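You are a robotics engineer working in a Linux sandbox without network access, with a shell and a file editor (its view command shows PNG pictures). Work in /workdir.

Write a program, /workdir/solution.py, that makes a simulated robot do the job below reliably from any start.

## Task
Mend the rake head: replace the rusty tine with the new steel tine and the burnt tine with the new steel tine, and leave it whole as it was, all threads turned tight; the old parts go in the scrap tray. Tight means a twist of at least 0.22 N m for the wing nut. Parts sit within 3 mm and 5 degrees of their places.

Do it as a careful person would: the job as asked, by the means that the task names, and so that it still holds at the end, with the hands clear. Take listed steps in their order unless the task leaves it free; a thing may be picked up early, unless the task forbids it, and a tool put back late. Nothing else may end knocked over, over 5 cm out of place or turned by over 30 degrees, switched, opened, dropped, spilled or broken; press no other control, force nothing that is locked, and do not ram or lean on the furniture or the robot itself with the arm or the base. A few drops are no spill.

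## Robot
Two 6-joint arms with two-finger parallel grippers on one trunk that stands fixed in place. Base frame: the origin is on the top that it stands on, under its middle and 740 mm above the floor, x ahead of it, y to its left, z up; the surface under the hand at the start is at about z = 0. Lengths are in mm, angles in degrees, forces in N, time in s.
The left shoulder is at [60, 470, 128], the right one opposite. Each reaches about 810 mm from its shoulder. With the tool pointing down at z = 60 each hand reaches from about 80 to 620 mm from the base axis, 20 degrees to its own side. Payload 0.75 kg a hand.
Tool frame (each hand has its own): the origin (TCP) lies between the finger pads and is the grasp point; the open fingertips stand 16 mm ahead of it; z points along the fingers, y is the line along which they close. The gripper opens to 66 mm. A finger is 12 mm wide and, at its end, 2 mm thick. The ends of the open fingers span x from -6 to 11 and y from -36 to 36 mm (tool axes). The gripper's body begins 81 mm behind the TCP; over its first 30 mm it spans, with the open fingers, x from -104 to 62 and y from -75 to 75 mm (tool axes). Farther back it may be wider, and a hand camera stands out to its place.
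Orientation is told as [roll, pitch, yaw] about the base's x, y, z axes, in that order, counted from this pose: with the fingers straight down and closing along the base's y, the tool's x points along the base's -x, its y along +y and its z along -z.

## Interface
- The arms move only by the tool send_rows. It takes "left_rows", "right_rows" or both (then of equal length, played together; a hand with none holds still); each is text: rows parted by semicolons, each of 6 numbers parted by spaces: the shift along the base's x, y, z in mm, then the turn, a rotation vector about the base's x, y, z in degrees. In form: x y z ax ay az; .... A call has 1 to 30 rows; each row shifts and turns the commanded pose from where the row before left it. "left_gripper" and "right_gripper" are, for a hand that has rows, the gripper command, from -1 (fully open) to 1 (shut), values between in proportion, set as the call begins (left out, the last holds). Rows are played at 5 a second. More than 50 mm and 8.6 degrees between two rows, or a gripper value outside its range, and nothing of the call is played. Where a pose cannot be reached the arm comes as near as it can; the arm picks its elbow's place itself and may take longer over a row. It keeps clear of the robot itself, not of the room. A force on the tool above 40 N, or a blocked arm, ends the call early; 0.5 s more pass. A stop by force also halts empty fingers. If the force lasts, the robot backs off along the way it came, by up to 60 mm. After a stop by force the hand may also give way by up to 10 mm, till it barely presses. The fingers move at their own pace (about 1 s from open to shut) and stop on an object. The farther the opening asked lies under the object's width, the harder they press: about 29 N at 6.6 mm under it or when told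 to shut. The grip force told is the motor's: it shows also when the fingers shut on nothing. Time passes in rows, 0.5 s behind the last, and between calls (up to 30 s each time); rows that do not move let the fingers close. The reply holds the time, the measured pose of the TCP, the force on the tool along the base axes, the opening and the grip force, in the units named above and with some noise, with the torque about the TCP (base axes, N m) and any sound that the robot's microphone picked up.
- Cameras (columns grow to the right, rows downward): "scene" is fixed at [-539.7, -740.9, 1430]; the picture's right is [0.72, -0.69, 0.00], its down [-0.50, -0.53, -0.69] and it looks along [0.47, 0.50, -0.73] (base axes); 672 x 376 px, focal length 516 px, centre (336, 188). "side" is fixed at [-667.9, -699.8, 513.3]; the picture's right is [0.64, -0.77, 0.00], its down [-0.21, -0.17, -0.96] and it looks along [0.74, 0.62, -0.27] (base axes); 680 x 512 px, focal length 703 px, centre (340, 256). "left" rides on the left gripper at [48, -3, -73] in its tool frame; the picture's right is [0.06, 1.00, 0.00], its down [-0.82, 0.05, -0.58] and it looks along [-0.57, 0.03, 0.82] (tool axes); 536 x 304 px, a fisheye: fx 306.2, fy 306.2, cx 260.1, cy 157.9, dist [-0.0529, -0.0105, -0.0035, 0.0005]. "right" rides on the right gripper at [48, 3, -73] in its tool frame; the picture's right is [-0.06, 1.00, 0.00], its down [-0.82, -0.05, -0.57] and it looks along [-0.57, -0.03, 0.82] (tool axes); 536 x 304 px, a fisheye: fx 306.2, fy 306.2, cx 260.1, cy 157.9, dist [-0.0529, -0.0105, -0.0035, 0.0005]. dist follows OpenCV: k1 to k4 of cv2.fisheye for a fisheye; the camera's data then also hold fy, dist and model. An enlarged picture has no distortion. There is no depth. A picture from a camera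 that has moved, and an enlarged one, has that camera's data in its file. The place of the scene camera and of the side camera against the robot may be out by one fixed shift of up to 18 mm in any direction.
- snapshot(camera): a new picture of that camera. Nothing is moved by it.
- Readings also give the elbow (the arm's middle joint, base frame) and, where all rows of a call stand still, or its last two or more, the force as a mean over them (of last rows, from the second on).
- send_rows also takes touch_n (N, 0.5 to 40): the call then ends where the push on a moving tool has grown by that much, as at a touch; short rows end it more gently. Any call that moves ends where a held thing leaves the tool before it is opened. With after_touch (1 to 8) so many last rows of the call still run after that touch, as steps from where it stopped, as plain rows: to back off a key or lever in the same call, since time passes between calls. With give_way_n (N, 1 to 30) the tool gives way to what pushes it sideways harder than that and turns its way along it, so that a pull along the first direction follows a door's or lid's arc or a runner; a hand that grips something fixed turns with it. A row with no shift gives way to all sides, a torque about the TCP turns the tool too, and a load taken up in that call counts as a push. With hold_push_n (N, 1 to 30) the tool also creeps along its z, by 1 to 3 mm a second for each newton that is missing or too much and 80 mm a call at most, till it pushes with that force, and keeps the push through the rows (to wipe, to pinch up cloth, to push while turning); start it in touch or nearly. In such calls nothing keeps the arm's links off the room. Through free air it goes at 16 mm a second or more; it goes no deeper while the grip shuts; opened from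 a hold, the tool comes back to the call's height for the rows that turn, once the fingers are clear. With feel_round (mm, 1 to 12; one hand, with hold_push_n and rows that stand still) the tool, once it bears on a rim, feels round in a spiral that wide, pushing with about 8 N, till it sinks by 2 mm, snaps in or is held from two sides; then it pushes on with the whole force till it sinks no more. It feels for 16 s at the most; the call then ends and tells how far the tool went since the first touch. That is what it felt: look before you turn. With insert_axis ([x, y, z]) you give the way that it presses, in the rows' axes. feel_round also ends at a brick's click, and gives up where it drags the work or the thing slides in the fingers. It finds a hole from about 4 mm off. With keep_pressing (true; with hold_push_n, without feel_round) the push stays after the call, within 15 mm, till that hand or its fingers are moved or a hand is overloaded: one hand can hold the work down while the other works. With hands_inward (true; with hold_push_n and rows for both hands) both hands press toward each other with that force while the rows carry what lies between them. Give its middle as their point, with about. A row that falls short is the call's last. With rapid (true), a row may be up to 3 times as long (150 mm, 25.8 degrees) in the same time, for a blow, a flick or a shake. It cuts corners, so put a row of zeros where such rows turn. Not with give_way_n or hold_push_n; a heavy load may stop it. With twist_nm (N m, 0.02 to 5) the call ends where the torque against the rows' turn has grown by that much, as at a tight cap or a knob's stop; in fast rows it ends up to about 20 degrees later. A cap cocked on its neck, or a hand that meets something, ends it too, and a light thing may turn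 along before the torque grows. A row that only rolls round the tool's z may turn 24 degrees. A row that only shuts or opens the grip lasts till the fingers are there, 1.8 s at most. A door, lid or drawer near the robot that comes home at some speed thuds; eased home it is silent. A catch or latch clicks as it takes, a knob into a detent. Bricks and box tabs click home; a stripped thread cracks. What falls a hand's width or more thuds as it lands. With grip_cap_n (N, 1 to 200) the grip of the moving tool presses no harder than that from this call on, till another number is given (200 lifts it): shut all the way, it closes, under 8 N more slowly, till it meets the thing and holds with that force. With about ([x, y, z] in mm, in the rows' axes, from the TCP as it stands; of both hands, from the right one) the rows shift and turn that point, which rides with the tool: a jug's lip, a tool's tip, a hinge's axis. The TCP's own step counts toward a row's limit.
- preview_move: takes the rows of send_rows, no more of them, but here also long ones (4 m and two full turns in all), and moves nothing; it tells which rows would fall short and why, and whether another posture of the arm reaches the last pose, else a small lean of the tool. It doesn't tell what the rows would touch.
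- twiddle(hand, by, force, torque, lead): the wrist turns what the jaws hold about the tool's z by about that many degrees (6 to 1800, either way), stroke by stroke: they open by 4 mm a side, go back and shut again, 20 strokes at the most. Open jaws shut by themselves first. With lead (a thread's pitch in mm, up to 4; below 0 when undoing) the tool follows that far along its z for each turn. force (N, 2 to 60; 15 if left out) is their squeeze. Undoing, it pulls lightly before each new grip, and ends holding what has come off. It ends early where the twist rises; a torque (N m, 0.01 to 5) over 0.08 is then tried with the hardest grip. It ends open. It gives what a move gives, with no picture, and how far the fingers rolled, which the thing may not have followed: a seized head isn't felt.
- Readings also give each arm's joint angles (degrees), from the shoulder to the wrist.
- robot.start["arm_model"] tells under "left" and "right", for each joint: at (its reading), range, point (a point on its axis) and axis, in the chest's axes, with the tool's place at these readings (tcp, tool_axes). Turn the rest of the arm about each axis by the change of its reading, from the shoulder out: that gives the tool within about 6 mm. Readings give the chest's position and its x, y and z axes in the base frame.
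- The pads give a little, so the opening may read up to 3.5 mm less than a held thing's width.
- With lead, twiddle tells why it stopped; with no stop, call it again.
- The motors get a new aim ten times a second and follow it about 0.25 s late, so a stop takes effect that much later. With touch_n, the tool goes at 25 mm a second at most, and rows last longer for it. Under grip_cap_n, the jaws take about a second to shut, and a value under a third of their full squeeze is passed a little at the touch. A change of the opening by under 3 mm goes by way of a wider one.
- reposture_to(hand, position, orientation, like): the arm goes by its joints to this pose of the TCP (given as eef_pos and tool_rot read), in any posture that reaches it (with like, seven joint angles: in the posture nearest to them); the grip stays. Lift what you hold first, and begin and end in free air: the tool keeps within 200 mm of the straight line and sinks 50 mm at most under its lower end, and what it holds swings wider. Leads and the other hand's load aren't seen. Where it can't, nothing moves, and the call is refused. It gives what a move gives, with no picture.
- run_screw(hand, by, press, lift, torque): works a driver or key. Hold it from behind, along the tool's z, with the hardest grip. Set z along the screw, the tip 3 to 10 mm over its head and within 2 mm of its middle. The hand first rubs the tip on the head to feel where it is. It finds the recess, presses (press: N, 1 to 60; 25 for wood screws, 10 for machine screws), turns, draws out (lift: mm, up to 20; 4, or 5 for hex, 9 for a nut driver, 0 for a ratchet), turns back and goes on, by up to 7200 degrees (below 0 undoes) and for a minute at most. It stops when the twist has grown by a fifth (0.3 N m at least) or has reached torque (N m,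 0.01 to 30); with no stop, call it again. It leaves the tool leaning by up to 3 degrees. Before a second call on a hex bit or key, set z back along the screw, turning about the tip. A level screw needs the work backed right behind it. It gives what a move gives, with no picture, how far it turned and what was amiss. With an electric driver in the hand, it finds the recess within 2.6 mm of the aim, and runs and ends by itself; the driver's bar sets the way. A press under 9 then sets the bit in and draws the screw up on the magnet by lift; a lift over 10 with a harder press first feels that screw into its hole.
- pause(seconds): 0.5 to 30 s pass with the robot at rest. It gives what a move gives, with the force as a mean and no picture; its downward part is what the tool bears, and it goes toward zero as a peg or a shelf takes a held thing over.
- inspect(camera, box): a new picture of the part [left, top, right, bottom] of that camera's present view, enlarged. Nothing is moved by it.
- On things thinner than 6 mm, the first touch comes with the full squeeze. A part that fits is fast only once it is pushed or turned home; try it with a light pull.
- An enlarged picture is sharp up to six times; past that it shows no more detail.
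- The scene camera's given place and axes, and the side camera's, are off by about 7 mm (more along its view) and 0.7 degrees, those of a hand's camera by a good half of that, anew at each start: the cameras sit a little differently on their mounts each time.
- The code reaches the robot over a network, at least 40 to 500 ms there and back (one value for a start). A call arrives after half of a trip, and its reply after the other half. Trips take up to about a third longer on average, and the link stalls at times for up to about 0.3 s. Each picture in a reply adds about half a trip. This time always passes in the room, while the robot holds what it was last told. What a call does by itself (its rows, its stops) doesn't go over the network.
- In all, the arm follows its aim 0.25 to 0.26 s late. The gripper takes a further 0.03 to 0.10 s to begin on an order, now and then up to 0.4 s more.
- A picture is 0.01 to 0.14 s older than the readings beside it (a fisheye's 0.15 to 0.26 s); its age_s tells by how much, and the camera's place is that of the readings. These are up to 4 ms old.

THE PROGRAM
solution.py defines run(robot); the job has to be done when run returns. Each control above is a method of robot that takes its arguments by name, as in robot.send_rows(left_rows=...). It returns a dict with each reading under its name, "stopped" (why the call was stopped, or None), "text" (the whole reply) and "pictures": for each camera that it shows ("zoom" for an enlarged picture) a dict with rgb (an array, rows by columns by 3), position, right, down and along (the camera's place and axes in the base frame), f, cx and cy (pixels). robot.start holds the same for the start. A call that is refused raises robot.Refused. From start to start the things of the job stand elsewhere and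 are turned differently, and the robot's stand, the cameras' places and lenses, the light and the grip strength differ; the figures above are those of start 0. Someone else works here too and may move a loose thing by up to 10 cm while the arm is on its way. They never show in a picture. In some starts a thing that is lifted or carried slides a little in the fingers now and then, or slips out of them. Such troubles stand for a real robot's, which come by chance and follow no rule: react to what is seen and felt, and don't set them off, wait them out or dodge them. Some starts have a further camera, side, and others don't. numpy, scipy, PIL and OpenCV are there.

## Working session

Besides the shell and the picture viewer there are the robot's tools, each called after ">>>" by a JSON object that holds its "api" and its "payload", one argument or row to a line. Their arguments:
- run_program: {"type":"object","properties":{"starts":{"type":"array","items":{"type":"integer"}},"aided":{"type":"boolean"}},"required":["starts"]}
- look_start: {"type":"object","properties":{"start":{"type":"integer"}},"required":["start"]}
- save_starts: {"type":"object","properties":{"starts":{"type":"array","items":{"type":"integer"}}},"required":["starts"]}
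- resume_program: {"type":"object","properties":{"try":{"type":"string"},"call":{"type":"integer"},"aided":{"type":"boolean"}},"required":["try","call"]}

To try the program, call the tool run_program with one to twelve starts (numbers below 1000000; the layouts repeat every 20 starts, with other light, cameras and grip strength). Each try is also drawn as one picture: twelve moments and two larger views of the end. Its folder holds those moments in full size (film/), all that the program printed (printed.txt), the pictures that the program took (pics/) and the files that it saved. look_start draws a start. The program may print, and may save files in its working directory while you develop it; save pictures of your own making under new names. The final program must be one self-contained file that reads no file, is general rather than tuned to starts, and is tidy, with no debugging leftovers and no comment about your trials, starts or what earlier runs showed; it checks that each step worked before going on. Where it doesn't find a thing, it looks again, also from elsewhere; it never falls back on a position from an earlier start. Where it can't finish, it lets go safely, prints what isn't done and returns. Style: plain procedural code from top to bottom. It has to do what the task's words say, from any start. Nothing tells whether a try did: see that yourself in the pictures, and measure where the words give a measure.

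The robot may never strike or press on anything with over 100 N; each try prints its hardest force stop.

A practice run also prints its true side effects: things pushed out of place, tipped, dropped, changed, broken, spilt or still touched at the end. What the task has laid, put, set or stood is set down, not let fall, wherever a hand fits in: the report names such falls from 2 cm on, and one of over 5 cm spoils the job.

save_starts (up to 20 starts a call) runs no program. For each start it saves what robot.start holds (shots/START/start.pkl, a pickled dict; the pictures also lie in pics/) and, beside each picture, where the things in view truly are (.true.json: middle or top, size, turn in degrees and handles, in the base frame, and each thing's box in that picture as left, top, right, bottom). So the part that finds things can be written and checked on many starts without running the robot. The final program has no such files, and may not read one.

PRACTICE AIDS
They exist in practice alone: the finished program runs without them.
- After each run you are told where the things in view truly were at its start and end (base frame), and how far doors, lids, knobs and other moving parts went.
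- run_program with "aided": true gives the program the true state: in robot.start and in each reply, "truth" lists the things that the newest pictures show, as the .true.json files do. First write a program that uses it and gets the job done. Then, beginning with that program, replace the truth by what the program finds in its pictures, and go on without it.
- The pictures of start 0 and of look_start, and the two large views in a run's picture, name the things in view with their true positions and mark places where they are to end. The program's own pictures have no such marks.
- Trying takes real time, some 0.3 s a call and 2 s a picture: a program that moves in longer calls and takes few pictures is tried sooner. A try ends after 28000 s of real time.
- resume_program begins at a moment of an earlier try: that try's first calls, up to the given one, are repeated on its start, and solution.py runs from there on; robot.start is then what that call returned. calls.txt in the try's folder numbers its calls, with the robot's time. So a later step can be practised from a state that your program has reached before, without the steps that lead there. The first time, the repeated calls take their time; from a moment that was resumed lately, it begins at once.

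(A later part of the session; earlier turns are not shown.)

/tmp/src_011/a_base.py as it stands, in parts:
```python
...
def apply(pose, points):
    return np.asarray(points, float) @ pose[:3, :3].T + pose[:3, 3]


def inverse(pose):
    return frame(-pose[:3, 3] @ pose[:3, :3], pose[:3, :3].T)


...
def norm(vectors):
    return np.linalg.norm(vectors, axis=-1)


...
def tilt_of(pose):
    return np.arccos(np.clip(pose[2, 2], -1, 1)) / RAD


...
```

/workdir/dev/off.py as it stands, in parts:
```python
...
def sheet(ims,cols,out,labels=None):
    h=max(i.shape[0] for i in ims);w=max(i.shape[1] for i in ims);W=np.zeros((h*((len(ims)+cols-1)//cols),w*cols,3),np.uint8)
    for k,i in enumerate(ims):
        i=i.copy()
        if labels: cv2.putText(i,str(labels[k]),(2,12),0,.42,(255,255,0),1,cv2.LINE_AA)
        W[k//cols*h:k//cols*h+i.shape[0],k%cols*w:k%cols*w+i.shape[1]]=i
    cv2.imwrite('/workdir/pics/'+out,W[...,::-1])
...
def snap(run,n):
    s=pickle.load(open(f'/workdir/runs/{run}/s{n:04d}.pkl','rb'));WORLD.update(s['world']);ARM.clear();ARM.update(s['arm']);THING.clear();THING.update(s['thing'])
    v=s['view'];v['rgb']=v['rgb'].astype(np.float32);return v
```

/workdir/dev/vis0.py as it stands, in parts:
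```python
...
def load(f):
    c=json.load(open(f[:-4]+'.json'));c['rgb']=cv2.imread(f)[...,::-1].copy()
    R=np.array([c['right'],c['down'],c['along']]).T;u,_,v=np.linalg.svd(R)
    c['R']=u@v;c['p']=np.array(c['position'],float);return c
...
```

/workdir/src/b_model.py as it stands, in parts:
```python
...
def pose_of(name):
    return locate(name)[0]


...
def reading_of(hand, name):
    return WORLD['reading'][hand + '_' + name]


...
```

>>> {"api": "run_program", "payload": {
  "starts": [20,21,22,23,24,25,26,27,28,29,31,34],
  "aided": true
}}

```text
start 20: the program ran to its end; ended at 75 s after 36 calls; force stops 0; side effects: none; picture: runs/012_start20/film.png
truly, at the start (base frame, mm): steel tine middle [310.0, 280.0, 72.0], turned -90.0 degrees; steel tine middle [310.0, 240.0, 72.0], turned -90.0 degrees; steel tine middle [310.0, 200.0, 72.0], turned -90.0 degrees; steel tine middle [310.0, 160.0, 72.0], turned -90.0 degrees; steel tine middle [310.0, 120.0, 72.0], turned -90.0 degrees; steel tine middle [286.0, 474.0, 79.0], turned -90.0 degrees; steel tine middle [310.0, 40.0, 72.0], turned -90.0 degrees; steel tine middle [286.0, 418.0, 79.0], turned -90.0 degrees; steel tine middle [310.0, -40.0, 72.0], turned -90.0 degrees; keeper strip middle [310.0, 100.0, 127.0], turned -90.0 degrees; wing nut middle [310.0, 260.0, 144.0], turned -90.0 degrees; wing nut middle [310.0, 100.0, 144.0], turned -90.0 degrees; wing nut middle [310.0, -60.0, 144.0], turned -90.0 degrees; rusty tine middle [310.0, 80.0, 72.0], turned -90.0 degrees; burnt tine middle [310.0, 0.0, 72.0], turned -90.0 degrees; scrap tray top [310.0, -265.0, 4.0], turned -90.0 degrees
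truly, at the end (base frame, mm): steel tine middle [310.0, 280.0, 72.0], turned -90.0 degrees; steel tine middle [310.0, 240.0, 72.0], turned -90.0 degrees; steel tine middle [310.0, 200.0, 72.0], turned -90.0 degrees; steel tine middle [310.0, 160.0, 72.0], turned -90.0 degrees; steel tine middle [310.0, 120.0, 72.0], turned -90.0 degrees; steel tine middle [161.0, 215.0, 5.0], turned 180.0 degrees; steel tine middle [310.0, 40.0, 72.0], turned -90.0 degrees; steel tine middle [286.0, 418.0, 79.0], turned -90.0 degrees; steel tine middle [310.0, -40.0, 72.0], turned -90.0 degrees; keeper strip middle [310.0, 100.0, 127.0], turned -90.0 degrees; wing nut middle [310.0, 260.0, 144.0], turned -90.0 degrees; wing nut middle [310.0, 100.0, 144.0], turned -90.0 degrees; wing nut middle [310.0, -60.0, 144.0], turned -90.0 degrees; rusty tine middle [310.0, 80.0, 72.0], turned -90.0 degrees; burnt tine middle [310.0, 0.0, 72.0], turned -90.0 degrees; scrap tray top [310.0, -265.0, 4.0], turned -90.0 degrees

start 21: the program ran to its end; ended at 66 s after 30 calls; force stops 0; side effects: none; picture: runs/012_start21/film.png
truly, at the start (base frame, mm): steel tine middle [286.0, 474.0, 79.0], turned -90.0 degrees; steel tine middle [286.0, 418.0, 79.0], turned -90.0 degrees; keeper strip middle [310.0, 100.0, 127.0], turned -90.0 degrees; wing nut middle [310.0, 260.0, 144.0], turned -90.0 degrees; wing nut middle [310.0, 100.0, 144.0], turned -90.0 degrees; wing nut middle [310.0, -60.0, 144.0], turned -90.0 degrees; scrap tray top [310.0, -265.0, 4.0], turned -90.0 degrees; rake beam middle [375.0, 100.0, 114.0], turned -90.0 degrees; scrap tray middle [310.0, -265.0, 15.0], turned -90.0 degrees; leaflet middle [644.0, 365.0, 133.0], turned -88.0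 degrees
truly, at the end (base frame, mm): steel tine middle [310.0, 280.0, 72.0], turned -90.0 degrees; steel tine middle [310.0, 240.0, 72.0], turned -90.0 degrees; steel tine middle [310.0, 200.0, 72.0], turned -90.0 degrees; steel tine middle [310.0, 160.0, 72.0], turned -90.0 degrees; steel tine middle [310.0, 120.0, 72.0], turned -90.0 degrees; steel tine middle [158.0, 214.0, 5.0], turned -177.0 degrees; steel tine middle [286.0, 418.0, 79.0], turned -90.0 degrees; keeper strip middle [310.0, 100.0, 127.0], turned -90.0 degrees; wing nut middle [310.0, 260.0, 144.0], turned -90.0 degrees; wing nut middle [310.0, 100.0, 144.0], turned -90.0 degrees; wing nut middle [310.0, -60.0, 144.0], turned -90.0 degrees; burnt tine middle [310.0, 0.0, 72.0], turned -90.0 degrees; scrap tray top [310.0, -265.0, 4.0], turned -90.0 degrees; rake beam middle [375.0, 100.0, 114.0], turned -90.0 degrees; scrap tray middle [310.0, -265.0, 15.0], turned -90.0 degrees

start 22: the program ran to its end; ended at 61 s after 36 calls; force stops 0; side effects: none; picture: runs/012_start22/film.png
truly, at the start (base frame, mm): steel tine middle [310.0, 280.0, 72.0], turned -90.0 degrees; steel tine middle [310.0, 240.0, 72.0], turned -90.0 degrees; steel tine middle [310.0, 200.0, 72.0], turned -90.0 degrees; steel tine middle [310.0, 120.0, 72.0], turned -90.0 degrees; steel tine middle [286.0, 474.0, 79.0], turned -90.0 degrees; steel tine middle [310.0, 40.0, 72.0], turned -90.0 degrees; steel tine middle [286.0, 418.0, 79.0], turned -90.0 degrees; steel tine middle [310.0, -40.0, 72.0], turned -90.0 degrees; keeper strip middle [310.0, 100.0, 127.0], turned -90.0 degrees; wing nut middle [310.0, 260.0, 144.0], turned -90.0 degrees; wing nut middle [310.0, 100.0, 144.0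], turned -90.0 degrees; wing nut middle [310.0, -60.0, 144.0], turned -90.0 degrees; rusty tine middle [310.0, 80.0, 72.0], turned -90.0 degrees; burnt tine middle [310.0, 0.0, 72.0], turned -90.0 degrees; scrap tray top [310.0, -265.0, 4.0], turned -90.0 degrees; rake beam middle [375.0, 100.0, 114.0], turned -90.0 degrees
truly, at the end (base frame, mm): steel tine middle [310.0, 280.0, 72.0], turned -90.0 degrees; steel tine middle [310.0, 240.0, 72.0], turned -90.0 degrees; steel tine middle [310.0, 200.0, 72.0], turned -90.0 degrees; steel tine middle [310.0, 160.0, 72.0], turned -90.0 degrees; steel tine middle [310.0, 120.0, 72.0], turned -90.0 degrees; steel tine middle [161.0, 179.0, 5.0], turned -92.0 degrees; steel tine middle [310.0, 40.0, 72.0], turned -90.0 degrees; steel tine middle [286.0, 418.0, 79.0], turned -90.0 degrees; steel tine middle [310.0, -40.0, 72.0], turned -90.0 degrees; keeper strip middle [310.0, 100.0, 127.0], turned -90.0 degrees; wing nut middle [310.0, 260.0, 144.0], turned -90.0 degrees; wing nut middle [310.0, 100.0, 144.0], turned -90.0 degrees; wing nut middle [310.0, -60.0, 144.0], turned -90.0 degrees; rusty tine middle [310.0, 80.0, 72.0], turned -90.0 degrees; burnt tine middle [310.0, 0.0, 72.0], turned -90.0 degrees; scrap tray top [310.0, -265.0, 4.0], turned -90.0 degrees

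start 23: the program ran to its end; ended at 66 s after 34 calls; force stops 0; side effects: none; picture: runs/012_start23/film.png
truly, at the start (base frame, mm): steel tine middle [286.0, 474.0, 79.0], turned -90.0 degrees; steel tine middle [286.0, 418.0, 79.0], turned -90.0 degrees; keeper strip middle [310.0, 100.0, 127.0], turned -90.0 degrees; wing nut middle [310.0, 260.0, 144.0], turned -90.0 degrees; wing nut middle [310.0, 100.0, 144.0], turned -90.0 degrees; wing nut middle [310.0, -60.0, 144.0], turned -90.0 degrees; scrap tray top [310.0, -265.0, 4.0], turned -90.0 degrees; rake beam middle [375.0, 100.0, 114.0], turned -90.0 degrees; scrap tray middle [310.0, -265.0, 15.0], turned -90.0 degrees
truly, at the end (base frame, mm): steel tine middle [310.0, 280.0, 72.0], turned -90.0 degrees; steel tine middle [310.0, 240.0, 72.0], turned -90.0 degrees; steel tine middle [310.0, 200.0, 72.0], turned -90.0 degrees; steel tine middle [310.0, 160.0, 72.0], turned -90.0 degrees; steel tine middle [310.0, 120.0, 72.0], turned -90.0 degrees; steel tine middle [158.0, 207.0, 5.0], turned 179.0 degrees; steel tine middle [286.0, 418.0, 79.0], turned -90.0 degrees; keeper strip middle [310.0, 100.0, 127.0], turned -90.0 degrees; wing nut middle [310.0, 260.0, 144.0], turned -90.0 degrees; wing nut middle [310.0, 100.0, 144.0], turned -90.0 degrees; wing nut middle [310.0, -60.0, 144.0], turned -90.0 degrees; scrap tray top [310.0, -265.0, 4.0], turned -90.0 degrees; rake beam middle [375.0, 100.0, 114.0], turned -90.0 degrees; scrap tray middle [310.0, -265.0, 15.0], turned -90.0 degrees

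start 24: the program ran to its end; ended at 68 s after 38 calls; force stops 0; side effects: none; picture: runs/012_start24/film.png
truly, at the start (base frame, mm): steel tine middle [310.0, 180.0, 72.0], turned -90.0 degrees; steel tine middle [310.0, 140.0, 72.0], turned -90.0 degrees; steel tine middle [310.0, 100.0, 72.0], turned -90.0 degrees; steel tine middle [310.0, 60.0, 72.0], turned -90.0 degrees; steel tine middle [310.0, 20.0, 72.0], turned -90.0 degrees; steel tine middle [286.0, 374.0, 79.0], turned -90.0 degrees; steel tine middle [310.0, -60.0, 72.0], turned -90.0 degrees; steel tine middle [286.0, 318.0, 79.0], turned -90.0 degrees; steel tine middle [310.0, -140.0, 72.0], turned -90.0 degrees; steel tine middle [310.0, -180.0, 72.0], turned -90.0 degrees; keeper strip middle [310.0, 0.0, 127.0], turned -90.0 degrees; wing nut middle [310.0, 160.0, 144.0], turned -90.0 degrees; wing nut middle [310.0, 0.0, 144.0], turned -90.0 degrees; wing nut middle [310.0, -160.0, 144.0], turned -90.0 degrees; rusty tine middle [310.0, -20.0, 72.0], turned -90.0 degrees; burnt tine middle [310.0, -100.0, 72.0], turned -90.0 degrees
truly, at the end (base frame, mm): steel tine middle [310.0, 180.0, 72.0], turned -90.0 degrees; steel tine middle [310.0, 140.0, 72.0], turned -90.0 degrees; steel tine middle [310.0, 100.0, 72.0], turned -90.0 degrees; steel tine middle [310.0, 60.0, 72.0], turned -90.0 degrees; steel tine middle [310.0, 20.0, 72.0], turned -90.0 degrees; steel tine middle [286.0, 374.0, 79.0], turned -90.0 degrees; steel tine middle [310.0, -60.0, 72.0], turned -90.0 degrees; steel tine middle [160.0, 174.0, 5.0], turned -176.0 degrees; steel tine middle [310.0, -140.0, 72.0], turned -90.0 degrees; steel tine middle [310.0, -180.0, 72.0], turned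 -90.0 degrees; keeper strip middle [310.0, 0.0, 127.0], turned -90.0 degrees; wing nut middle [310.0, 160.0, 144.0], turned -90.0 degrees; wing nut middle [310.0, 0.0, 144.0], turned -90.0 degrees; wing nut middle [310.0, -160.0, 144.0], turned -90.0 degrees; rusty tine middle [310.0, -20.0, 72.0], turned -90.0 degrees; burnt tine middle [310.0, -100.0, 72.0], turned -90.0 degrees

start 25: the program ran to its end; ended at 72 s after 36 calls; force stops 0; side effects: none; picture: runs/012_start25/film.png
truly, at the start (base frame, mm): steel tine middle [260.0, 240.0, 72.0], turned -90.0 degrees; steel tine middle [260.0, 200.0, 72.0], turned -90.0 degrees; steel tine middle [260.0, 160.0, 72.0], turned -90.0 degrees; steel tine middle [260.0, 120.0, 72.0], turned -90.0 degrees; steel tine middle [236.0, 474.0, 79.0], turned -90.0 degrees; steel tine middle [260.0, 40.0, 72.0], turned -90.0 degrees; steel tine middle [236.0, 418.0, 79.0], turned -90.0 degrees; steel tine middle [260.0, -40.0, 72.0], turned -90.0 degrees; steel tine middle [260.0, -80.0, 72.0], turned -90.0 degrees; keeper strip middle [260.0, 100.0, 127.0], turned -90.0 degrees; wing nut middle [260.0, 260.0, 144.0], turned -90.0 degrees; wing nut middle [260.0, 100.0, 144.0], turned -90.0 degrees; wing nut middle [260.0, -60.0, 144.0], turned -90.0 degrees; rusty tine middle [260.0, 80.0, 72.0], turned -90.0 degrees; burnt tine middle [260.0, 0.0, 72.0], turned -90.0 degrees; scrap tray top [260.0, -265.0, 4.0], turned -90.0 degrees
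truly, at the end (base frame, mm): steel tine middle [260.0, 280.0, 72.0], turned -90.0 degrees; steel tine middle [260.0, 240.0, 72.0], turned -90.0 degrees; steel tine middle [260.0, 200.0, 72.0], turned -90.0 degrees; steel tine middle [260.0, 160.0, 72.0], turned -90.0 degrees; steel tine middle [260.0, 120.0, 72.0], turned -90.0 degrees; steel tine middle [110.0, 221.0, 5.0], turned -176.0 degrees; steel tine middle [260.0, 40.0, 72.0], turned -90.0 degrees; steel tine middle [236.0, 418.0, 79.0], turned -90.0 degrees; steel tine middle [260.0, -40.0, 72.0], turned -90.0 degrees; steel tine middle [260.0, -80.0, 72.0], turned -90.0 degrees; keeper strip middle [260.0, 100.0, 127.0], turned -90.0 degrees; wing nut middle [260.0, 260.0, 144.0], turned -90.0 degrees; wing nut middle [260.0, 100.0, 144.0], turned -90.0 degrees; wing nut middle [260.0, -60.0, 144.0], turned -90.0 degrees; rusty tine middle [260.0, 80.0, 72.0], turned -90.0 degrees; burnt tine middle [260.0, 0.0, 72.0], turned -90.0 degrees

start 26: the program ran to its end; ended at 70 s after 36 calls; force stops 0; side effects: none; picture: runs/012_start26/film.png
truly, at the start (base frame, mm): steel tine middle [260.0, 230.0, 72.0], turned -90.0 degrees; steel tine middle [260.0, 190.0, 72.0], turned -90.0 degrees; steel tine middle [260.0, 150.0, 72.0], turned -90.0 degrees; steel tine middle [260.0, 110.0, 72.0], turned -90.0 degrees; steel tine middle [260.0, 70.0, 72.0], turned -90.0 degrees; steel tine middle [236.0, 422.0, 78.0], turned -93.0 degrees; steel tine middle [260.0, -10.0, 72.0], turned -90.0 degrees; steel tine middle [236.0, 368.0, 79.0], turned -90.0 degrees; steel tine middle [260.0, -90.0, 72.0], turned -90.0 degrees; steel tine middle [260.0, -130.0, 72.0], turned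 -90.0 degrees; keeper strip middle [260.0, 50.0, 127.0], turned -90.0 degrees; wing nut middle [260.0, 210.0, 144.0], turned -90.0 degrees; wing nut middle [260.0, 50.0, 144.0], turned -90.0 degrees; wing nut middle [260.0, -110.0, 144.0], turned -90.0 degrees; rusty tine middle [260.0, 30.0, 72.0], turned -90.0 degrees; burnt tine middle [260.0, -50.0, 72.0], turned -90.0 degrees
truly, at the end (base frame, mm): steel tine middle [260.0, 230.0, 72.0], turned -90.0 degrees; steel tine middle [260.0, 190.0, 72.0], turned -90.0 degrees; steel tine middle [260.0, 150.0, 72.0], turned -90.0 degrees; steel tine middle [260.0, 110.0, 72.0], turned -90.0 degrees; steel tine middle [260.0, 70.0, 72.0], turned -90.0 degrees; steel tine middle [236.0, 422.0, 78.0], turned -93.0 degrees; steel tine middle [260.0, -10.0, 72.0], turned -90.0 degrees; steel tine middle [112.0, 217.0, 5.0], turned -174.0 degrees; steel tine middle [260.0, -90.0, 72.0], turned -90.0 degrees; steel tine middle [260.0, -130.0, 72.0], turned -90.0 degrees; keeper strip middle [260.0, 50.0, 127.0], turned -90.0 degrees; wing nut middle [260.0, 210.0, 144.0], turned -90.0 degrees; wing nut middle [260.0, 50.0, 144.0], turned -90.0 degrees; wing nut middle [260.0, -110.0, 144.0], turned -90.0 degrees; rusty tine middle [260.0, 30.0, 72.0], turned -90.0 degrees; burnt tine middle [260.0, -50.0, 72.0], turned -90.0 degrees

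start 27: the program ran to its end; ended at 61 s after 29 calls; force stops 0; side effects: none; picture: runs/012_start27/film.png
truly, at the start (base frame, mm): steel tine middle [310.0, 330.0, 72.0], turned -90.0 degrees; steel tine middle [310.0, 210.0, 72.0], turned -90.0 degrees; steel tine middle [310.0, 170.0, 72.0], turned -90.0 degrees; steel tine middle [286.0, 524.0, 79.0], turned -90.0 degrees; steel tine middle [310.0, 90.0, 72.0], turned -90.0 degrees; steel tine middle [286.0, 468.0, 79.0], turned -90.0 degrees; keeper strip middle [310.0, 150.0, 127.0], turned -90.0 degrees; wing nut middle [310.0, 310.0, 144.0], turned -90.0 degrees; wing nut middle [310.0, 150.0, 144.0], turned -90.0 degrees; wing nut middle [310.0, -10.0, 144.0], turned -90.0 degrees; rusty tine middle [310.0, 130.0, 72.0], turned -90.0 degrees; burnt tine middle [310.0, 50.0, 72.0], turned -90.0 degrees; scrap tray top [310.0, -215.0, 4.0], turned -90.0 degrees; rake beam middle [375.0, 150.0, 114.0], turned -90.0 degrees; scrap tray middle [310.0, -215.0, 15.0], turned -90.0 degrees
truly, at the end (base frame, mm): steel tine middle [310.0, 330.0, 72.0], turned -90.0 degrees; steel tine middle [310.0, 290.0, 72.0], turned -90.0 degrees; steel tine middle [310.0, 250.0, 72.0], turned -90.0 degrees; steel tine middle [310.0, 210.0, 72.0], turned -90.0 degrees; steel tine middle [310.0, 170.0, 72.0], turned -90.0 degrees; steel tine middle [160.0, 218.0, 5.0], turned -176.0 degrees; steel tine middle [310.0, 90.0, 72.0], turned -90.0 degrees; steel tine middle [286.0, 468.0, 79.0], turned -90.0 degrees; steel tine middle [310.0, 10.0, 72.0], turned -90.0 degrees; keeper strip middle [310.0, 150.0, 127.0], turned -90.0 degrees; wing nut middle [310.0, 310.0, 144.0], turned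 -90.0 degrees; wing nut middle [310.0, 150.0, 144.0], turned -90.0 degrees; wing nut middle [310.0, -10.0, 144.0], turned -90.0 degrees; rusty tine middle [310.0, 130.0, 72.0], turned -90.0 degrees; burnt tine middle [310.0, 50.0, 72.0], turned -90.0 degrees; scrap tray top [310.0, -215.0, 4.0], turned -90.0 degrees

start 28: the program ran to its end; ended at 75 s after 37 calls; force stops 0; side effects: none; picture: runs/012_start28/film.png
truly, at the start (base frame, mm): steel tine middle [310.0, 280.0, 72.0], turned -90.0 degrees; steel tine middle [310.0, 240.0, 72.0], turned -90.0 degrees; steel tine middle [310.0, 200.0, 72.0], turned -90.0 degrees; steel tine middle [310.0, 160.0, 72.0], turned -90.0 degrees; steel tine middle [310.0, 120.0, 72.0], turned -90.0 degrees; steel tine middle [286.0, 474.0, 79.0], turned -90.0 degrees; steel tine middle [310.0, 40.0, 72.0], turned -90.0 degrees; steel tine middle [286.0, 418.0, 79.0], turned -90.0 degrees; steel tine middle [310.0, -40.0, 72.0], turned -90.0 degrees; keeper strip middle [310.0, 100.0, 127.0], turned -90.0 degrees; wing nut middle [310.0, 260.0, 144.0], turned -90.0 degrees; wing nut middle [310.0, 100.0, 144.0], turned -90.0 degrees; wing nut middle [310.0, -60.0, 144.0], turned -90.0 degrees; rusty tine middle [310.0, 80.0, 72.0], turned -90.0 degrees; burnt tine middle [310.0, 0.0, 72.0], turned -90.0 degrees; scrap tray top [310.0, -265.0, 4.0], turned -90.0 degrees
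truly, at the end (base frame, mm): steel tine middle [310.0, 280.0, 72.0], turned -90.0 degrees; steel tine middle [310.0, 240.0, 72.0], turned -90.0 degrees; steel tine middle [310.0, 200.0, 72.0], turned -90.0 degrees; steel tine middle [310.0, 160.0, 72.0], turned -90.0 degrees; steel tine middle [310.0, 120.0, 72.0], turned -90.0 degrees; steel tine middle [286.0, 474.0, 79.0], turned -90.0 degrees; steel tine middle [310.0, 40.0, 72.0], turned -90.0 degrees; steel tine middle [158.0, 207.0, 5.0], turned -131.0 degrees; steel tine middle [310.0, -40.0, 72.0], turned -90.0 degrees; keeper strip middle [310.0, 100.0, 127.0], turned -90.0 degrees; wing nut middle [310.0, 260.0, 144.0], turned -90.0 degrees; wing nut middle [310.0, 100.0, 144.0], turned -90.0 degrees; wing nut middle [310.0, -60.0, 144.0], turned -90.0 degrees; rusty tine middle [310.0, 80.0, 72.0], turned -90.0 degrees; burnt tine middle [310.0, 0.0, 72.0], turned -90.0 degrees; scrap tray top [310.0, -265.0, 4.0], turned -90.0 degrees

start 29: the program ran to its end; ended at 60 s after 33 calls; force stops 0; side effects: none; picture: runs/012_start29/film.png
truly, at the start (base frame, mm): steel tine middle [310.0, 240.0, 72.0], turned -90.0 degrees; steel tine middle [310.0, 200.0, 72.0], turned -90.0 degrees; steel tine middle [310.0, 160.0, 72.0], turned -90.0 degrees; steel tine middle [310.0, 120.0, 72.0], turned -90.0 degrees; steel tine middle [286.0, 474.0, 79.0], turned -90.0 degrees; steel tine middle [310.0, 40.0, 72.0], turned -90.0 degrees; steel tine middle [286.0, 418.0, 79.0], turned -90.0 degrees; steel tine middle [310.0, -40.0, 72.0], turned -90.0 degrees; steel tine middle [310.0, -80.0, 72.0], turned -90.0 degrees; keeper strip middle [310.0, 100.0, 127.0], turned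 -90.0 degrees; wing nut middle [310.0, 260.0, 144.0], turned -90.0 degrees; wing nut middle [310.0, 100.0, 144.0], turned -90.0 degrees; wing nut middle [310.0, -60.0, 144.0], turned -90.0 degrees; rusty tine middle [310.0, 80.0, 72.0], turned -90.0 degrees; burnt tine middle [310.0, 0.0, 72.0], turned -90.0 degrees; scrap tray top [310.0, -265.0, 4.0], turned -90.0 degrees
truly, at the end (base frame, mm): steel tine middle [310.0, 280.0, 72.0], turned -90.0 degrees; steel tine middle [310.0, 240.0, 72.0], turned -90.0 degrees; steel tine middle [310.0, 200.0, 72.0], turned -90.0 degrees; steel tine middle [310.0, 160.0, 72.0], turned -90.0 degrees; steel tine middle [310.0, 120.0, 72.0], turned -90.0 degrees; steel tine middle [161.0, 133.0, 5.0], turned -175.0 degrees; steel tine middle [310.0, 40.0, 72.0], turned -90.0 degrees; steel tine middle [286.0, 418.0, 79.0], turned -90.0 degrees; steel tine middle [310.0, -40.0, 72.0], turned -90.0 degrees; steel tine middle [310.0, -80.0, 72.0], turned -90.0 degrees; keeper strip middle [310.0, 100.0, 127.0], turned -90.0 degrees; wing nut middle [310.0, 260.0, 144.0], turned -90.0 degrees; wing nut middle [310.0, 100.0, 144.0], turned -90.0 degrees; wing nut middle [310.0, -60.0, 144.0], turned -90.0 degrees; rusty tine middle [310.0, 80.0, 72.0], turned -90.0 degrees; burnt tine middle [310.0, 0.0, 72.0], turned -90.0 degrees

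start 31: the program ran to its end; ended at 38 s after 16 calls; force stops 0; side effects: rake tine is still touched; picture: runs/012_start31/film.png
truly, at the start (base frame, mm): steel tine middle [260.0, 180.0, 72.0], turned -90.0 degrees; steel tine middle [260.0, 140.0, 72.0], turned -90.0 degrees; steel tine middle [260.0, 100.0, 72.0], turned -90.0 degrees; steel tine middle [260.0, 60.0, 72.0], turned -90.0 degrees; steel tine middle [260.0, 20.0, 72.0], turned -90.0 degrees; steel tine middle [236.0, 374.0, 79.0], turned -90.0 degrees; steel tine middle [260.0, -60.0, 72.0], turned -90.0 degrees; steel tine middle [236.0, 318.0, 79.0], turned -90.0 degrees; steel tine middle [260.0, -140.0, 72.0], turned -90.0 degrees; keeper strip middle [260.0, 0.0, 127.0], turned -90.0 degrees; wing nut middle [260.0, 160.0, 144.0], turned -90.0 degrees; wing nut middle [260.0, 0.0, 144.0], turned -90.0 degrees; wing nut middle [260.0, -160.0, 144.0], turned -90.0 degrees; rusty tine middle [260.0, -20.0, 72.0], turned -90.0 degrees; burnt tine middle [260.0, -100.0, 72.0], turned -90.0 degrees; scrap tray top [260.0, -365.0, 4.0], turned -90.0 degrees
truly, at the end (base frame, mm): steel tine middle [260.0, 180.0, 72.0], turned -90.0 degrees; steel tine middle [260.0, 140.0, 72.0], turned -90.0 degrees; steel tine middle [260.0, 100.0, 72.0], turned -90.0 degrees; steel tine middle [260.0, 60.0, 72.0], turned -90.0 degrees; steel tine middle [260.0, 20.0, 72.0], turned -90.0 degrees; steel tine middle [236.0, 374.0, 78.0], turned -92.0 degrees; steel tine middle [260.0, -60.0, 72.0], turned -90.0 degrees; steel tine middle [236.0, 318.0, 79.0], turned -90.0 degrees; steel tine middle [260.0, -140.0, 72.0], turned -90.0 degrees; keeper strip middle [260.0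, 0.0, 127.0], turned -90.0 degrees; wing nut middle [260.0, 160.0, 144.0], turned -90.0 degrees; wing nut middle [260.0, 0.0, 144.0], turned -90.0 degrees; wing nut middle [260.0, -160.0, 144.0], turned -90.0 degrees; rusty tine middle [260.0, -20.0, 72.0], turned -90.0 degrees; burnt tine middle [260.0, -100.0, 72.0], turned -90.0 degrees; scrap tray top [260.0, -365.0, 4.0], turned -90.0 degrees
RuntimeError: the jaws missed a tine

start 34: the program ran to its end; ended at 61 s after 26 calls; force stops 0; side effects: none; picture: runs/012_start34/film.png
truly, at the start (base frame, mm): steel tine middle [260.0, 330.0, 72.0], turned -90.0 degrees; steel tine middle [260.0, 290.0, 72.0], turned -90.0 degrees; steel tine middle [260.0, 250.0, 72.0], turned -90.0 degrees; steel tine middle [260.0, 210.0, 72.0], turned -90.0 degrees; steel tine middle [260.0, 170.0, 72.0], turned -90.0 degrees; steel tine middle [236.0, 524.0, 79.0], turned -90.0 degrees; steel tine middle [260.0, 90.0, 72.0], turned -90.0 degrees; steel tine middle [236.0, 468.0, 79.0], turned -90.0 degrees; steel tine middle [260.0, 10.0, 72.0], turned -90.0 degrees; keeper strip middle [260.0, 150.0, 127.0], turned -90.0 degrees; wing nut middle [260.0, 310.0, 144.0], turned -90.0 degrees; wing nut middle [260.0, 150.0, 144.0], turned -90.0 degrees; wing nut middle [260.0, -10.0, 144.0], turned -90.0 degrees; rusty tine middle [260.0, 130.0, 72.0], turned -90.0 degrees; burnt tine middle [260.0, 50.0, 72.0], turned -90.0 degrees; scrap tray top [260.0, -215.0, 4.0], turned -90.0 degrees
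truly, at the end (base frame, mm): steel tine middle [260.0, 330.0, 72.0], turned -90.0 degrees; steel tine middle [260.0, 290.0, 72.0], turned -90.0 degrees; steel tine middle [260.0, 250.0, 72.0], turned -90.0 degrees; steel tine middle [260.0, 210.0, 72.0], turned -90.0 degrees; steel tine middle [260.0, 170.0, 72.0], turned -90.0 degrees; steel tine middle [236.0, 524.0, 79.0], turned -90.0 degrees; steel tine middle [260.0, 90.0, 72.0], turned -90.0 degrees; steel tine middle [144.0, 251.0, 5.0], turned -89.0 degrees; steel tine middle [260.0, 10.0, 72.0], turned -90.0 degrees; keeper strip middle [260.0, 150.0, 127.0], turned -90.0 degrees; wing nut middle [260.0, 310.0, 144.0], turned -90.0 degrees; wing nut middle [260.0, 150.0, 144.0], turned -90.0 degrees; wing nut middle [260.0, -10.0, 144.0], turned -90.0 degrees; rusty tine middle [260.0, 130.0, 72.0], turned -90.0 degrees; burnt tine middle [260.0, 50.0, 72.0], turned -90.0 degrees; scrap tray top [260.0, -215.0, 4.0], turned -90.0 degrees
RuntimeError: the left hand was stopped on its way
```

```bash
cd /workdir; tail -qn1 runs/012_*/trace.txt | tr '\n' ';'; echo; cut -c1-190 runs/012_start20/trace.txt; echo; tail -n 22 runs/012_start31/trace.txt | cut -c1-190 | head -14;  grep -B6 -A1 STOP runs/012_start34/trace.txt | cut -c1-200
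```

```text
  36 END real 146;  30 END real 142;  36 END real 127;  34 END real 140;  38 END real 133;  36 END real 138;  36 END real 148;  29 END real 132;  37 END real 143;  33 END real 125;  16 END real 75;  26 END real 126;
   0 ==== step 1 survey real 0
   0  travel left <235.0 230.0 315.0 y-0.0 t0.0>
   1   = off [-0.6 -1.1 -1.5  0.1  0.2 -0.1] F[ 2.8 -5.5  4.2] Tz0.08 w66.0
   2  fit view2 True [0. 0. 0. 0. 0. 0.] left fingers 0.82
   2  search stand <308.0 92.0 0.0 y-3.0 t0.0>
   2  fit view2 True [-9.62  2.4   0.02  0.7   2.87 -0.06] stand 0.95 rake 0.94 strip 0.94
   2  search tray None
   2  search block <320.0 424.0 0.0 y-9.0 t0.0>
   2  fit view2 True [ 1.68  1.34  0.89  0.29 -0.6  -0.9 ] block 0.96
   2  travel right <235.0 -230.0 315.0 y-0.0 t0.0>
   3   = off [ 0.2 -0.3  2.5  0.1 -0.   0. ] F[3.5 6.7 5.8] Tz-0.09 w66.0
   4  fit view4 True [0. 0. 0. 0. 0. 0.] right fingers 0.65
   4  search stand <296.0 56.0 0.0 y-0.0 t0.0>
   4  fit view4 True [ 0.92 -7.39 -1.81 -1.32 -0.73  1.09] stand 0.94 rake 0.98 strip 0.98
   4  search tray <316.0 -264.0 0.0 y-0.0 t0.0>
   4 ==== step 2 tine_test real 19
   4  travel right <260.0 -340.0 290.0 y-0.0 t0.0>
   5   = off [-1.34 -0.65  3.43  0.5  -0.77  0.06] F[3.8 4.2 5.1] Tz-0.09 w66.0
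   5  travel left <290.0 452.0 225.0 y-0.0 t0.0>
   6   = off [ 1.3   2.56 -1.29 -0.05 -0.    0.05] F[ 0.9 -1.9  3.4] Tz0.08 w66.0
   7  fit view7 True [-0.77 -3.21 -1.02 -0.64  0.22  0.34] stand 0.71 rake 0.88 strip 0.68 block 1.00 left fingers 1.00
   7  pin view7 new tine 0.44 on block [-23.31 -27.27 127.65] [0. 0. 0.]
   7  pin view7 new tine 0.47 on block [-23.57  28.56 128.53] [0. 0. 0.]
   7  pin view7 new tine 0.12 on block [ 22.24 -26.81 126.81] [0. 0. 0.]
   7  pin view7 new tine 0.14 on block [ 22.24  27.11 126.56] [0. 0. 0.]
   7  travel left <281.1 472.2 180.5 y-64.8 t0.0> left_gripper=0.15
   8   = off [-0.93  1.18  3.68  0.1  -0.2   0.17] F[ 4.5 -1.2  2.7] Tz0.11 w28.1
   9  fit view9 True [ 0.6   0.76  0.29  0.05  0.1  -0.01] stand 0.42 rake 0.50 strip 0.33 block 0.81 left fingers 0.87
   9  settle l<281.9 472.1 157.5 y-64.8 t0.0> [ 3.3  0.  11. ] 1.20
  10   = off [-0.51  0.13 -0.98 -0.12  0.2   0.15] F[ 0.9 -0.2  3.1] Tz0.03 w28.1
  11  fit view11 True [ 0.36 -0.01  0.03 -0.08  0.   -0.06] stand 0.36 rake 0.64 block 0.71 left fingers 0.99
  11  pin view11 new tine 0.44 on block [-24.26  30.1  129.4 ] [ 0.  0. -0.]
  11  move l<281.4 473.5 136.4 y-64.8 t0.0> speed=6 free=True
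  12   = off [ 0.56  0.91 -0.6   0.09  0.3   0.1 ] F[ 0.7 -2.5  2.6] Tz0.10 w28.1
  12  settle l<281.4 473.5 136.4 y-64.8 t0.0> [ 3.3  0.  11. ]
  18   = off [-0.84  0.08 -0.04 -0.38  0.12 -0.13] F[-0.3 -0.6  1. ] Tz-0.07 w28.1
  20  grip 0 <280.3 473.6 136.3 y-64.8 t0.5> F[-0.1 -1.5 -0.3] Tz-0.04 w11.4
  20  move l<280.3 473.6 191.3 y-64.8 t0.5> speed=7
  21   = off [-0.42  0.02 -0.96 -0.09  0.54  0.06] F[-0.6 -0.8 -4.4] Tz-0.05 w11.4
  22  fit view22 True [-0.1   0.07 -0.5  -0.05  0.08  0.12] stand 0.45 block 0.76
  22  pin view22 new tine 0.49 on left [1.9  0.01 3.57] [-0.62  4.94 -0.  ]
  23  pin view23 new tine 0.44 on left [0.56 0.01 5.77] [-0.72  6.1  -0.  ]
  23  travel left <306.4 160.1 248.9 y-64.9 t6.1>
  24   = off [-2.23 -3.68 -4.21  0.53  0.58  0.28] F[ 5.5 -7.2  3.7] Tz0.10 w11.4
  25  fit view25 True [-1.89 -1.53 -0.18  0.13 -0.07 -0.19] stand 0.95 rake 0.93 strip 0.92
  25  pin view25 new tine 0.40 on left [0.7  0.03 1.9 ] [-0.52  2.36  0.01]
  26  travel left <156.8 200.2 128.2 y-90.0 t32.6>
  27   = off [ 0.31  1.25 -0.05 -0.27 -0.03  0.59] F[ 1.4 -1.8  1. ] Tz0.02 w11.4
  28  fit view28 True [-0.06  0.61  1.2   0.05 -0.2   0.12] stand 0.85 strip 0.74
  28  settle l<156.8 200.2 95.2 y-90.0 t32.6> tolerance=2
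  30   = off [ 0.35  0.73  1.75 -0.02 -0.43  0.03] F[-0.2 -0.2 18.1] Tz0.04 w11.4
  30  move l<156.8 200.2 83.2 y-90.0 t32.6> l<156.8 190.8 75.7 y-90.0 t27.2> l<156.8 182.9 66.6 y-90.0 t21.8> l<156.8 176.7 56.1 y-90.0 t16.3> l<156.8 172.4 44.5 y-90.0 t10.9> l<156.8 170.0 
  31   = off [-1.9  -2.2  -1.81 -0.38 -0.16  0.01] F[ 0.9 -6.1  0.6] Tz0.05 w7.8
  32  fit view32 False [0. 0. 0. 0. 0. 0.] 
  34  grip 28 <155.2 166.0 17.5 y-90.5 t0.9> F[1.  0.2 3. ] Tz0.00 w27.7
  34  move l<155.2 166.0 107.5 y-90.5 t0.9> speed=20
  35   = off [-1.57  2.05 -5.76  0.81  0.29 -0.05] F[ 0.7 -0.8 -4.3] Tz0.05 w27.8
  36  fit view36 True [-0.46  1.49 -0.58  0.17  0.39 -0.  ] stand 1.00 rake 0.90 left fingers 1.00
  36 END real 146

    _run(_Proxy(robot))
    ~~~~^^^^^^^^^^^^^^^
  File "solution.py", line 1604, in run
    tine_test()
    ~~~~~~~~~^^
  File "solution.py", line 1682, in g
    try: r = f(*a, **k)
             ~^^^^^^^^^
  File "solution.py", line 1592, in tine_test
    take_from_block(hand, name, lean, yaw)
    ~~~~~~~~~~~~~~~^^^^^^^^^^^^^^^^^^^^^^^
  File "solution.py", line 1522, in take_from_block
    pinch_tine(hand, name, yaw, lean, 75)
    ~~~~~~~~~~^^^^^^^^^^^^^^^^^^^^^^^^^^^
  22  pin view22 new tine 0.50 on left [3.26 0.28 5.14] [0.36 0.03 0.02]
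  22  travel left <258.0 204.1 248.1 y-64.8 t0.4>
  23   = off [-0.61 -0.2  -0.93  0.41  0.31 -0.11] F[ 5.4 -7.   3.7] Tz-0.15 w11.5
  24  fit view24 True [ 1.81 -1.08 -2.29 -0.09  0.47 -0.11] stand 0.93 rake 0.73 strip 0.85
  24  pin view24 new tine 0.44 on left [4.86 0.15 4.21] [ 0.72 -3.34  0.01]
  25  travel left <106.2 199.2 127.1 y-90.0 t38.3>
  26    STOP stopped in row 7 (left hand): the held thing left the tool; the commanded pose is now the measured one
  26    SOUND heard thud
```

```bash
cd /workdir/dev; python3 - <<'EOF'
from off import *
R='/workdir/runs/012_start20/'
ims=[cv2.imread(R+'v%04d.jpg'%n)[...,::-1] for n in (11,22,25,28)]
sheet([cv2.resize(i,None,fx=.9,fy=.9,interpolation=cv2.INTER_AREA) for i in ims],2,'a.png',[11,22,25,28])
ims=[cv2.imread(R+'v%04d.jpg'%n)[...,::-1] for n in (23,)]
print(ims[0].shape)
EOF
ls ../runs/012_start20 ../runs/012_start20/pics | tr '\n' ' '
```

```text
(536, 536, 3)
../runs/012_start20: calls.txt ck01_4.pkl ck02_36.pkl film film.png log.pkl pics printed.txt s0002.pkl s0004.pkl s0007.pkl s0009.pkl s0011.pkl s0022.pkl s0023.pkl s0025.pkl s0026.pkl s0028.pkl s0032.pkl s0036.pkl solution.py trace.txt v0002.jpg v0004.jpg v0007.jpg v0009.jpg v0011.jpg v0022.jpg v0023.jpg v0025.jpg v0028.jpg v0032.jpg v0036.jpg  ../runs/012_start20/pics: 000_left.json 000_left.png 000_right.json 000_right.png 000_scene.json 000_scene.png 000_side.json 000_side.png 002_left.json 002_left.png 005_right.json 005_right.png 009_left.json 009_left.png 012_left.json 012_left.png 014_left.json 014_left.png 029_left.json 029_left.png 030_zoom.json 030_zoom.png 033_left.json 033_left.png 034_zoom.json 034_zoom.png 037_left.json 037_left.png 042_left.json 042_left.png 047_left.json 047_left.png 
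```

View /workdir/pics/a.png

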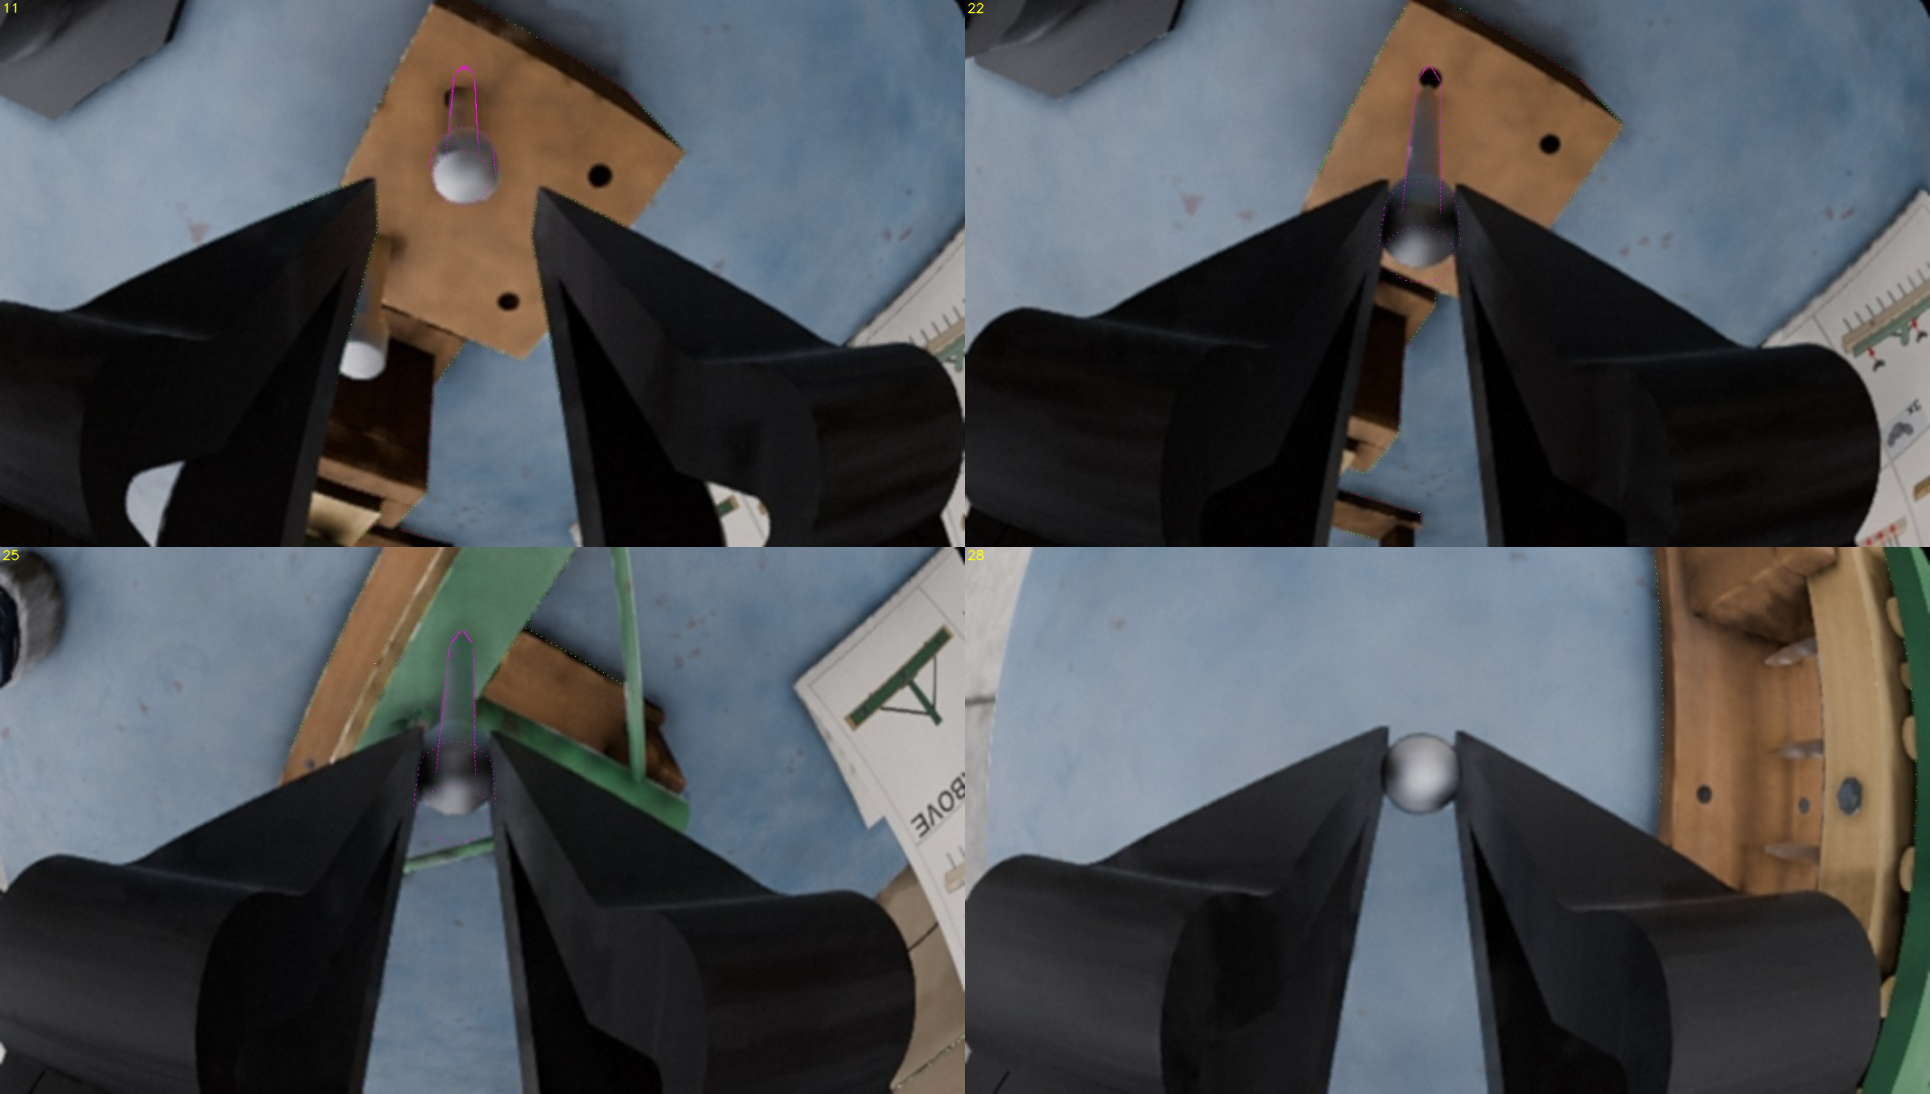

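```bash
cd /workdir/dev; python3 - <<'EOF'
from off import *
import os
for st in (20,21,22,23,24,25,26,27,28,29,31,34):
    R='012_start%d'%st;L=pickle.load(open(f'/workdir/runs/{R}/log.pkl','rb'))
    out=[]
    for e in L:
        if e['name'] in('snapshot',) and e['n']>12 and e['args']['camera']=='left':
            v=snap(R,e['n']);T=pose_of('left');tr=e['r'].get('truth') or []
            tr=tr['things'] if isinstance(tr,dict) else tr
            c=[t for t in tr if t['name']=='steel tine' and norm(np.array(t['centre'])-T[:3,3])<75 and reading_of('left','gripper_width')<20]
            for t in c: out.append('%d lean%.0f tilt%s c%s w%.1f'%(e['n'],180-tilt_of(T),t['tilt'],apply(inverse(T),t['centre']).round().astype(int),reading_of('left','gripper_width')))
    print(st,' | '.join(out))
EOF
grep -A12 "travel left.*left_gripper" ../runs/012_start31/trace.txt | cut -c1-150; cat ../runs/012_start34/printed.txt | tail -3
```

```text
20 22 lean1 tilt1 c[-3  6 58] w11.4 | 25 lean6 tilt6 c[ 0  2 57] w11.4 | 28 lean32 tilt2 c[-18   6  48] w11.4 | 32 lean0 tilt77 c[48  5  5] w7.8
21 17 lean1 tilt1 c[ 3 -3 56] w11.5 | 20 lean1 tilt1 c[ 4  0 55] w11.5 | 23 lean36 tilt9 c[-15   2  49] w11.5 | 26 lean1 tilt81 c[45  2 13] w11.5
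22 22 lean0 tilt1 c[ 2 -2 56] w11.4 | 25 lean1 tilt0 c[ 3 -2 54] w11.4 | 28 lean35 tilt11 c[-23   0  34] w11.4 | 32 lean0 tilt80 c[11 -1 11] w5.7
23 19 lean0 tilt1 c[-3 -1 59] w11.5 | 22 lean5 tilt6 c[ 0 -2 59] w11.5 | 25 lean31 tilt4 c[-21   3  47] w11.5 | 30 lean0 tilt62 c[39  2 -7] w0.0
24 25 lean10 tilt1 c[12  0 56] w11.5 | 28 lean10 tilt1 c[11 -2 55] w11.5 | 31 lean25 tilt17 c[-24   0  46] w11.5 | 34 lean1 tilt71 c[6 1 8] w5.8
25 23 lean1 tilt1 c[ 0 -8 57] w11.6 | 26 lean1 tilt2 c[  5 -11  55] w11.6 | 29 lean34 tilt33 c[ 4 -5 57] w11.6 | 32 lean0 tilt88 c[50 -5 14] w11.6
26 20 lean0 tilt1 c[ 6  0 55] w11.4 | 23 lean5 tilt6 c[ 6  3 55] w11.4 | 26 lean32 tilt3 c[-17   1  47] w11.4 | 32 lean0 tilt72 c[48  2  1] w6.4
27 16 lean1 tilt1 c[ 2  0 58] w11.5 | 19 lean5 tilt6 c[ 3  1 58] w11.5 | 22 lean35 tilt34 c[ 3  2 59] w11.5 | 25 lean1 tilt85 c[49  3 17] w11.5
28 24 lean1 tilt0 c[-2  1 56] w11.3 | 27 lean3 tilt4 c[-1  0 56] w11.3 | 30 lean31 tilt6 c[-22  -1  42] w11.3 | 33 lean0 tilt61 c[39  0 -6] w0.0
29 20 lean0 tilt1 c[-2 -1 58] w11.4 | 23 lean1 tilt1 c[-1  0 59] w11.4 | 26 lean35 tilt23 c[-32   3  35] w11.4 | 29 lean0 tilt86 c[-36   4  15] w11.4
31 
34 21 lean0 tilt1 c[ 2  2 57] w11.5 | 24 lean1 tilt0 c[ 2  3 57] w11.5
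   7  travel left <235.8 384.4 179.9 y-67.9 t4.0> left_gripper=0.15
   8   = off [-1.13  3.41  2.03 -0.21  0.05  0.09] F[ 3.5 -1.8  2.7] Tz0.10 w28.0
   9  fit view9 True [ 0.59 -0.08  7.24 -0.27 -0.03 -0.93] stand 0.49 rake 0.58 strip 0.42 block 0.75 left fingers 0.49
   9  settle l<242.0 384.8 156.9 y-67.9 t4.0> [ 3.3  0.  11. ] 1.20
  11   = off [ 0.11  0.28 -0.59 -0.37  0.12 -0.1 ] F[ 2.  -1.2  3.2] Tz0.10 w28.0
  12  fit view12 True [-0.95 -0.86 -0.21 -0.03 -0.21  0.37] stand 0.44 rake 0.64 strip 0.27 block 0.72 left fingers 0.49
  12  pin view12 new tine 0.40 on block [-24.11  29.93 128.98] [0. 0. 0.]
  12  move l<239.8 385.8 136.2 y-67.9 t4.0> speed=6 free=True
  13   = off [-1.34 -0.73 -0.45 -0.11  0.08 -0.14] F[0.9 1.9 3.4] Tz0.05 w28.0
  13  settle l<239.8 385.8 136.2 y-67.9 t4.0> [ 3.3  0.  11. ]
  14   = off [ 0.16 -0.09 -1.23  0.14 -0.18  0.2 ] F[2.8 0.7 2.4] Tz-0.11 w28.0
  16  grip 0 <239.8 385.8 136.8 y-67.4 t4.3> F[-2.1 -0.7  1.2] Tz0.00 w0.0
  16 Traceback (most recent call last):
RuntimeError: the left hand was stopped on its way
```

```bash
cd /workdir/dev; python3 - <<'EOF'
from off import *
ims=[]
for st in (20,21,24,27):
    R='012_start%d'%st;L=pickle.load(open(f'/workdir/runs/{R}/log.pkl','rb'))
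    ns=[e['n'] for e in L if e['name']=='inspect']
    for n in ns:
        v=snap(R,n);im=v['rgb'].clip(0,255).astype(np.uint8);ims.append(im[20:516,140:400])
sheet(ims,8,'a.png')
EOF
```

```text
(no output)
```

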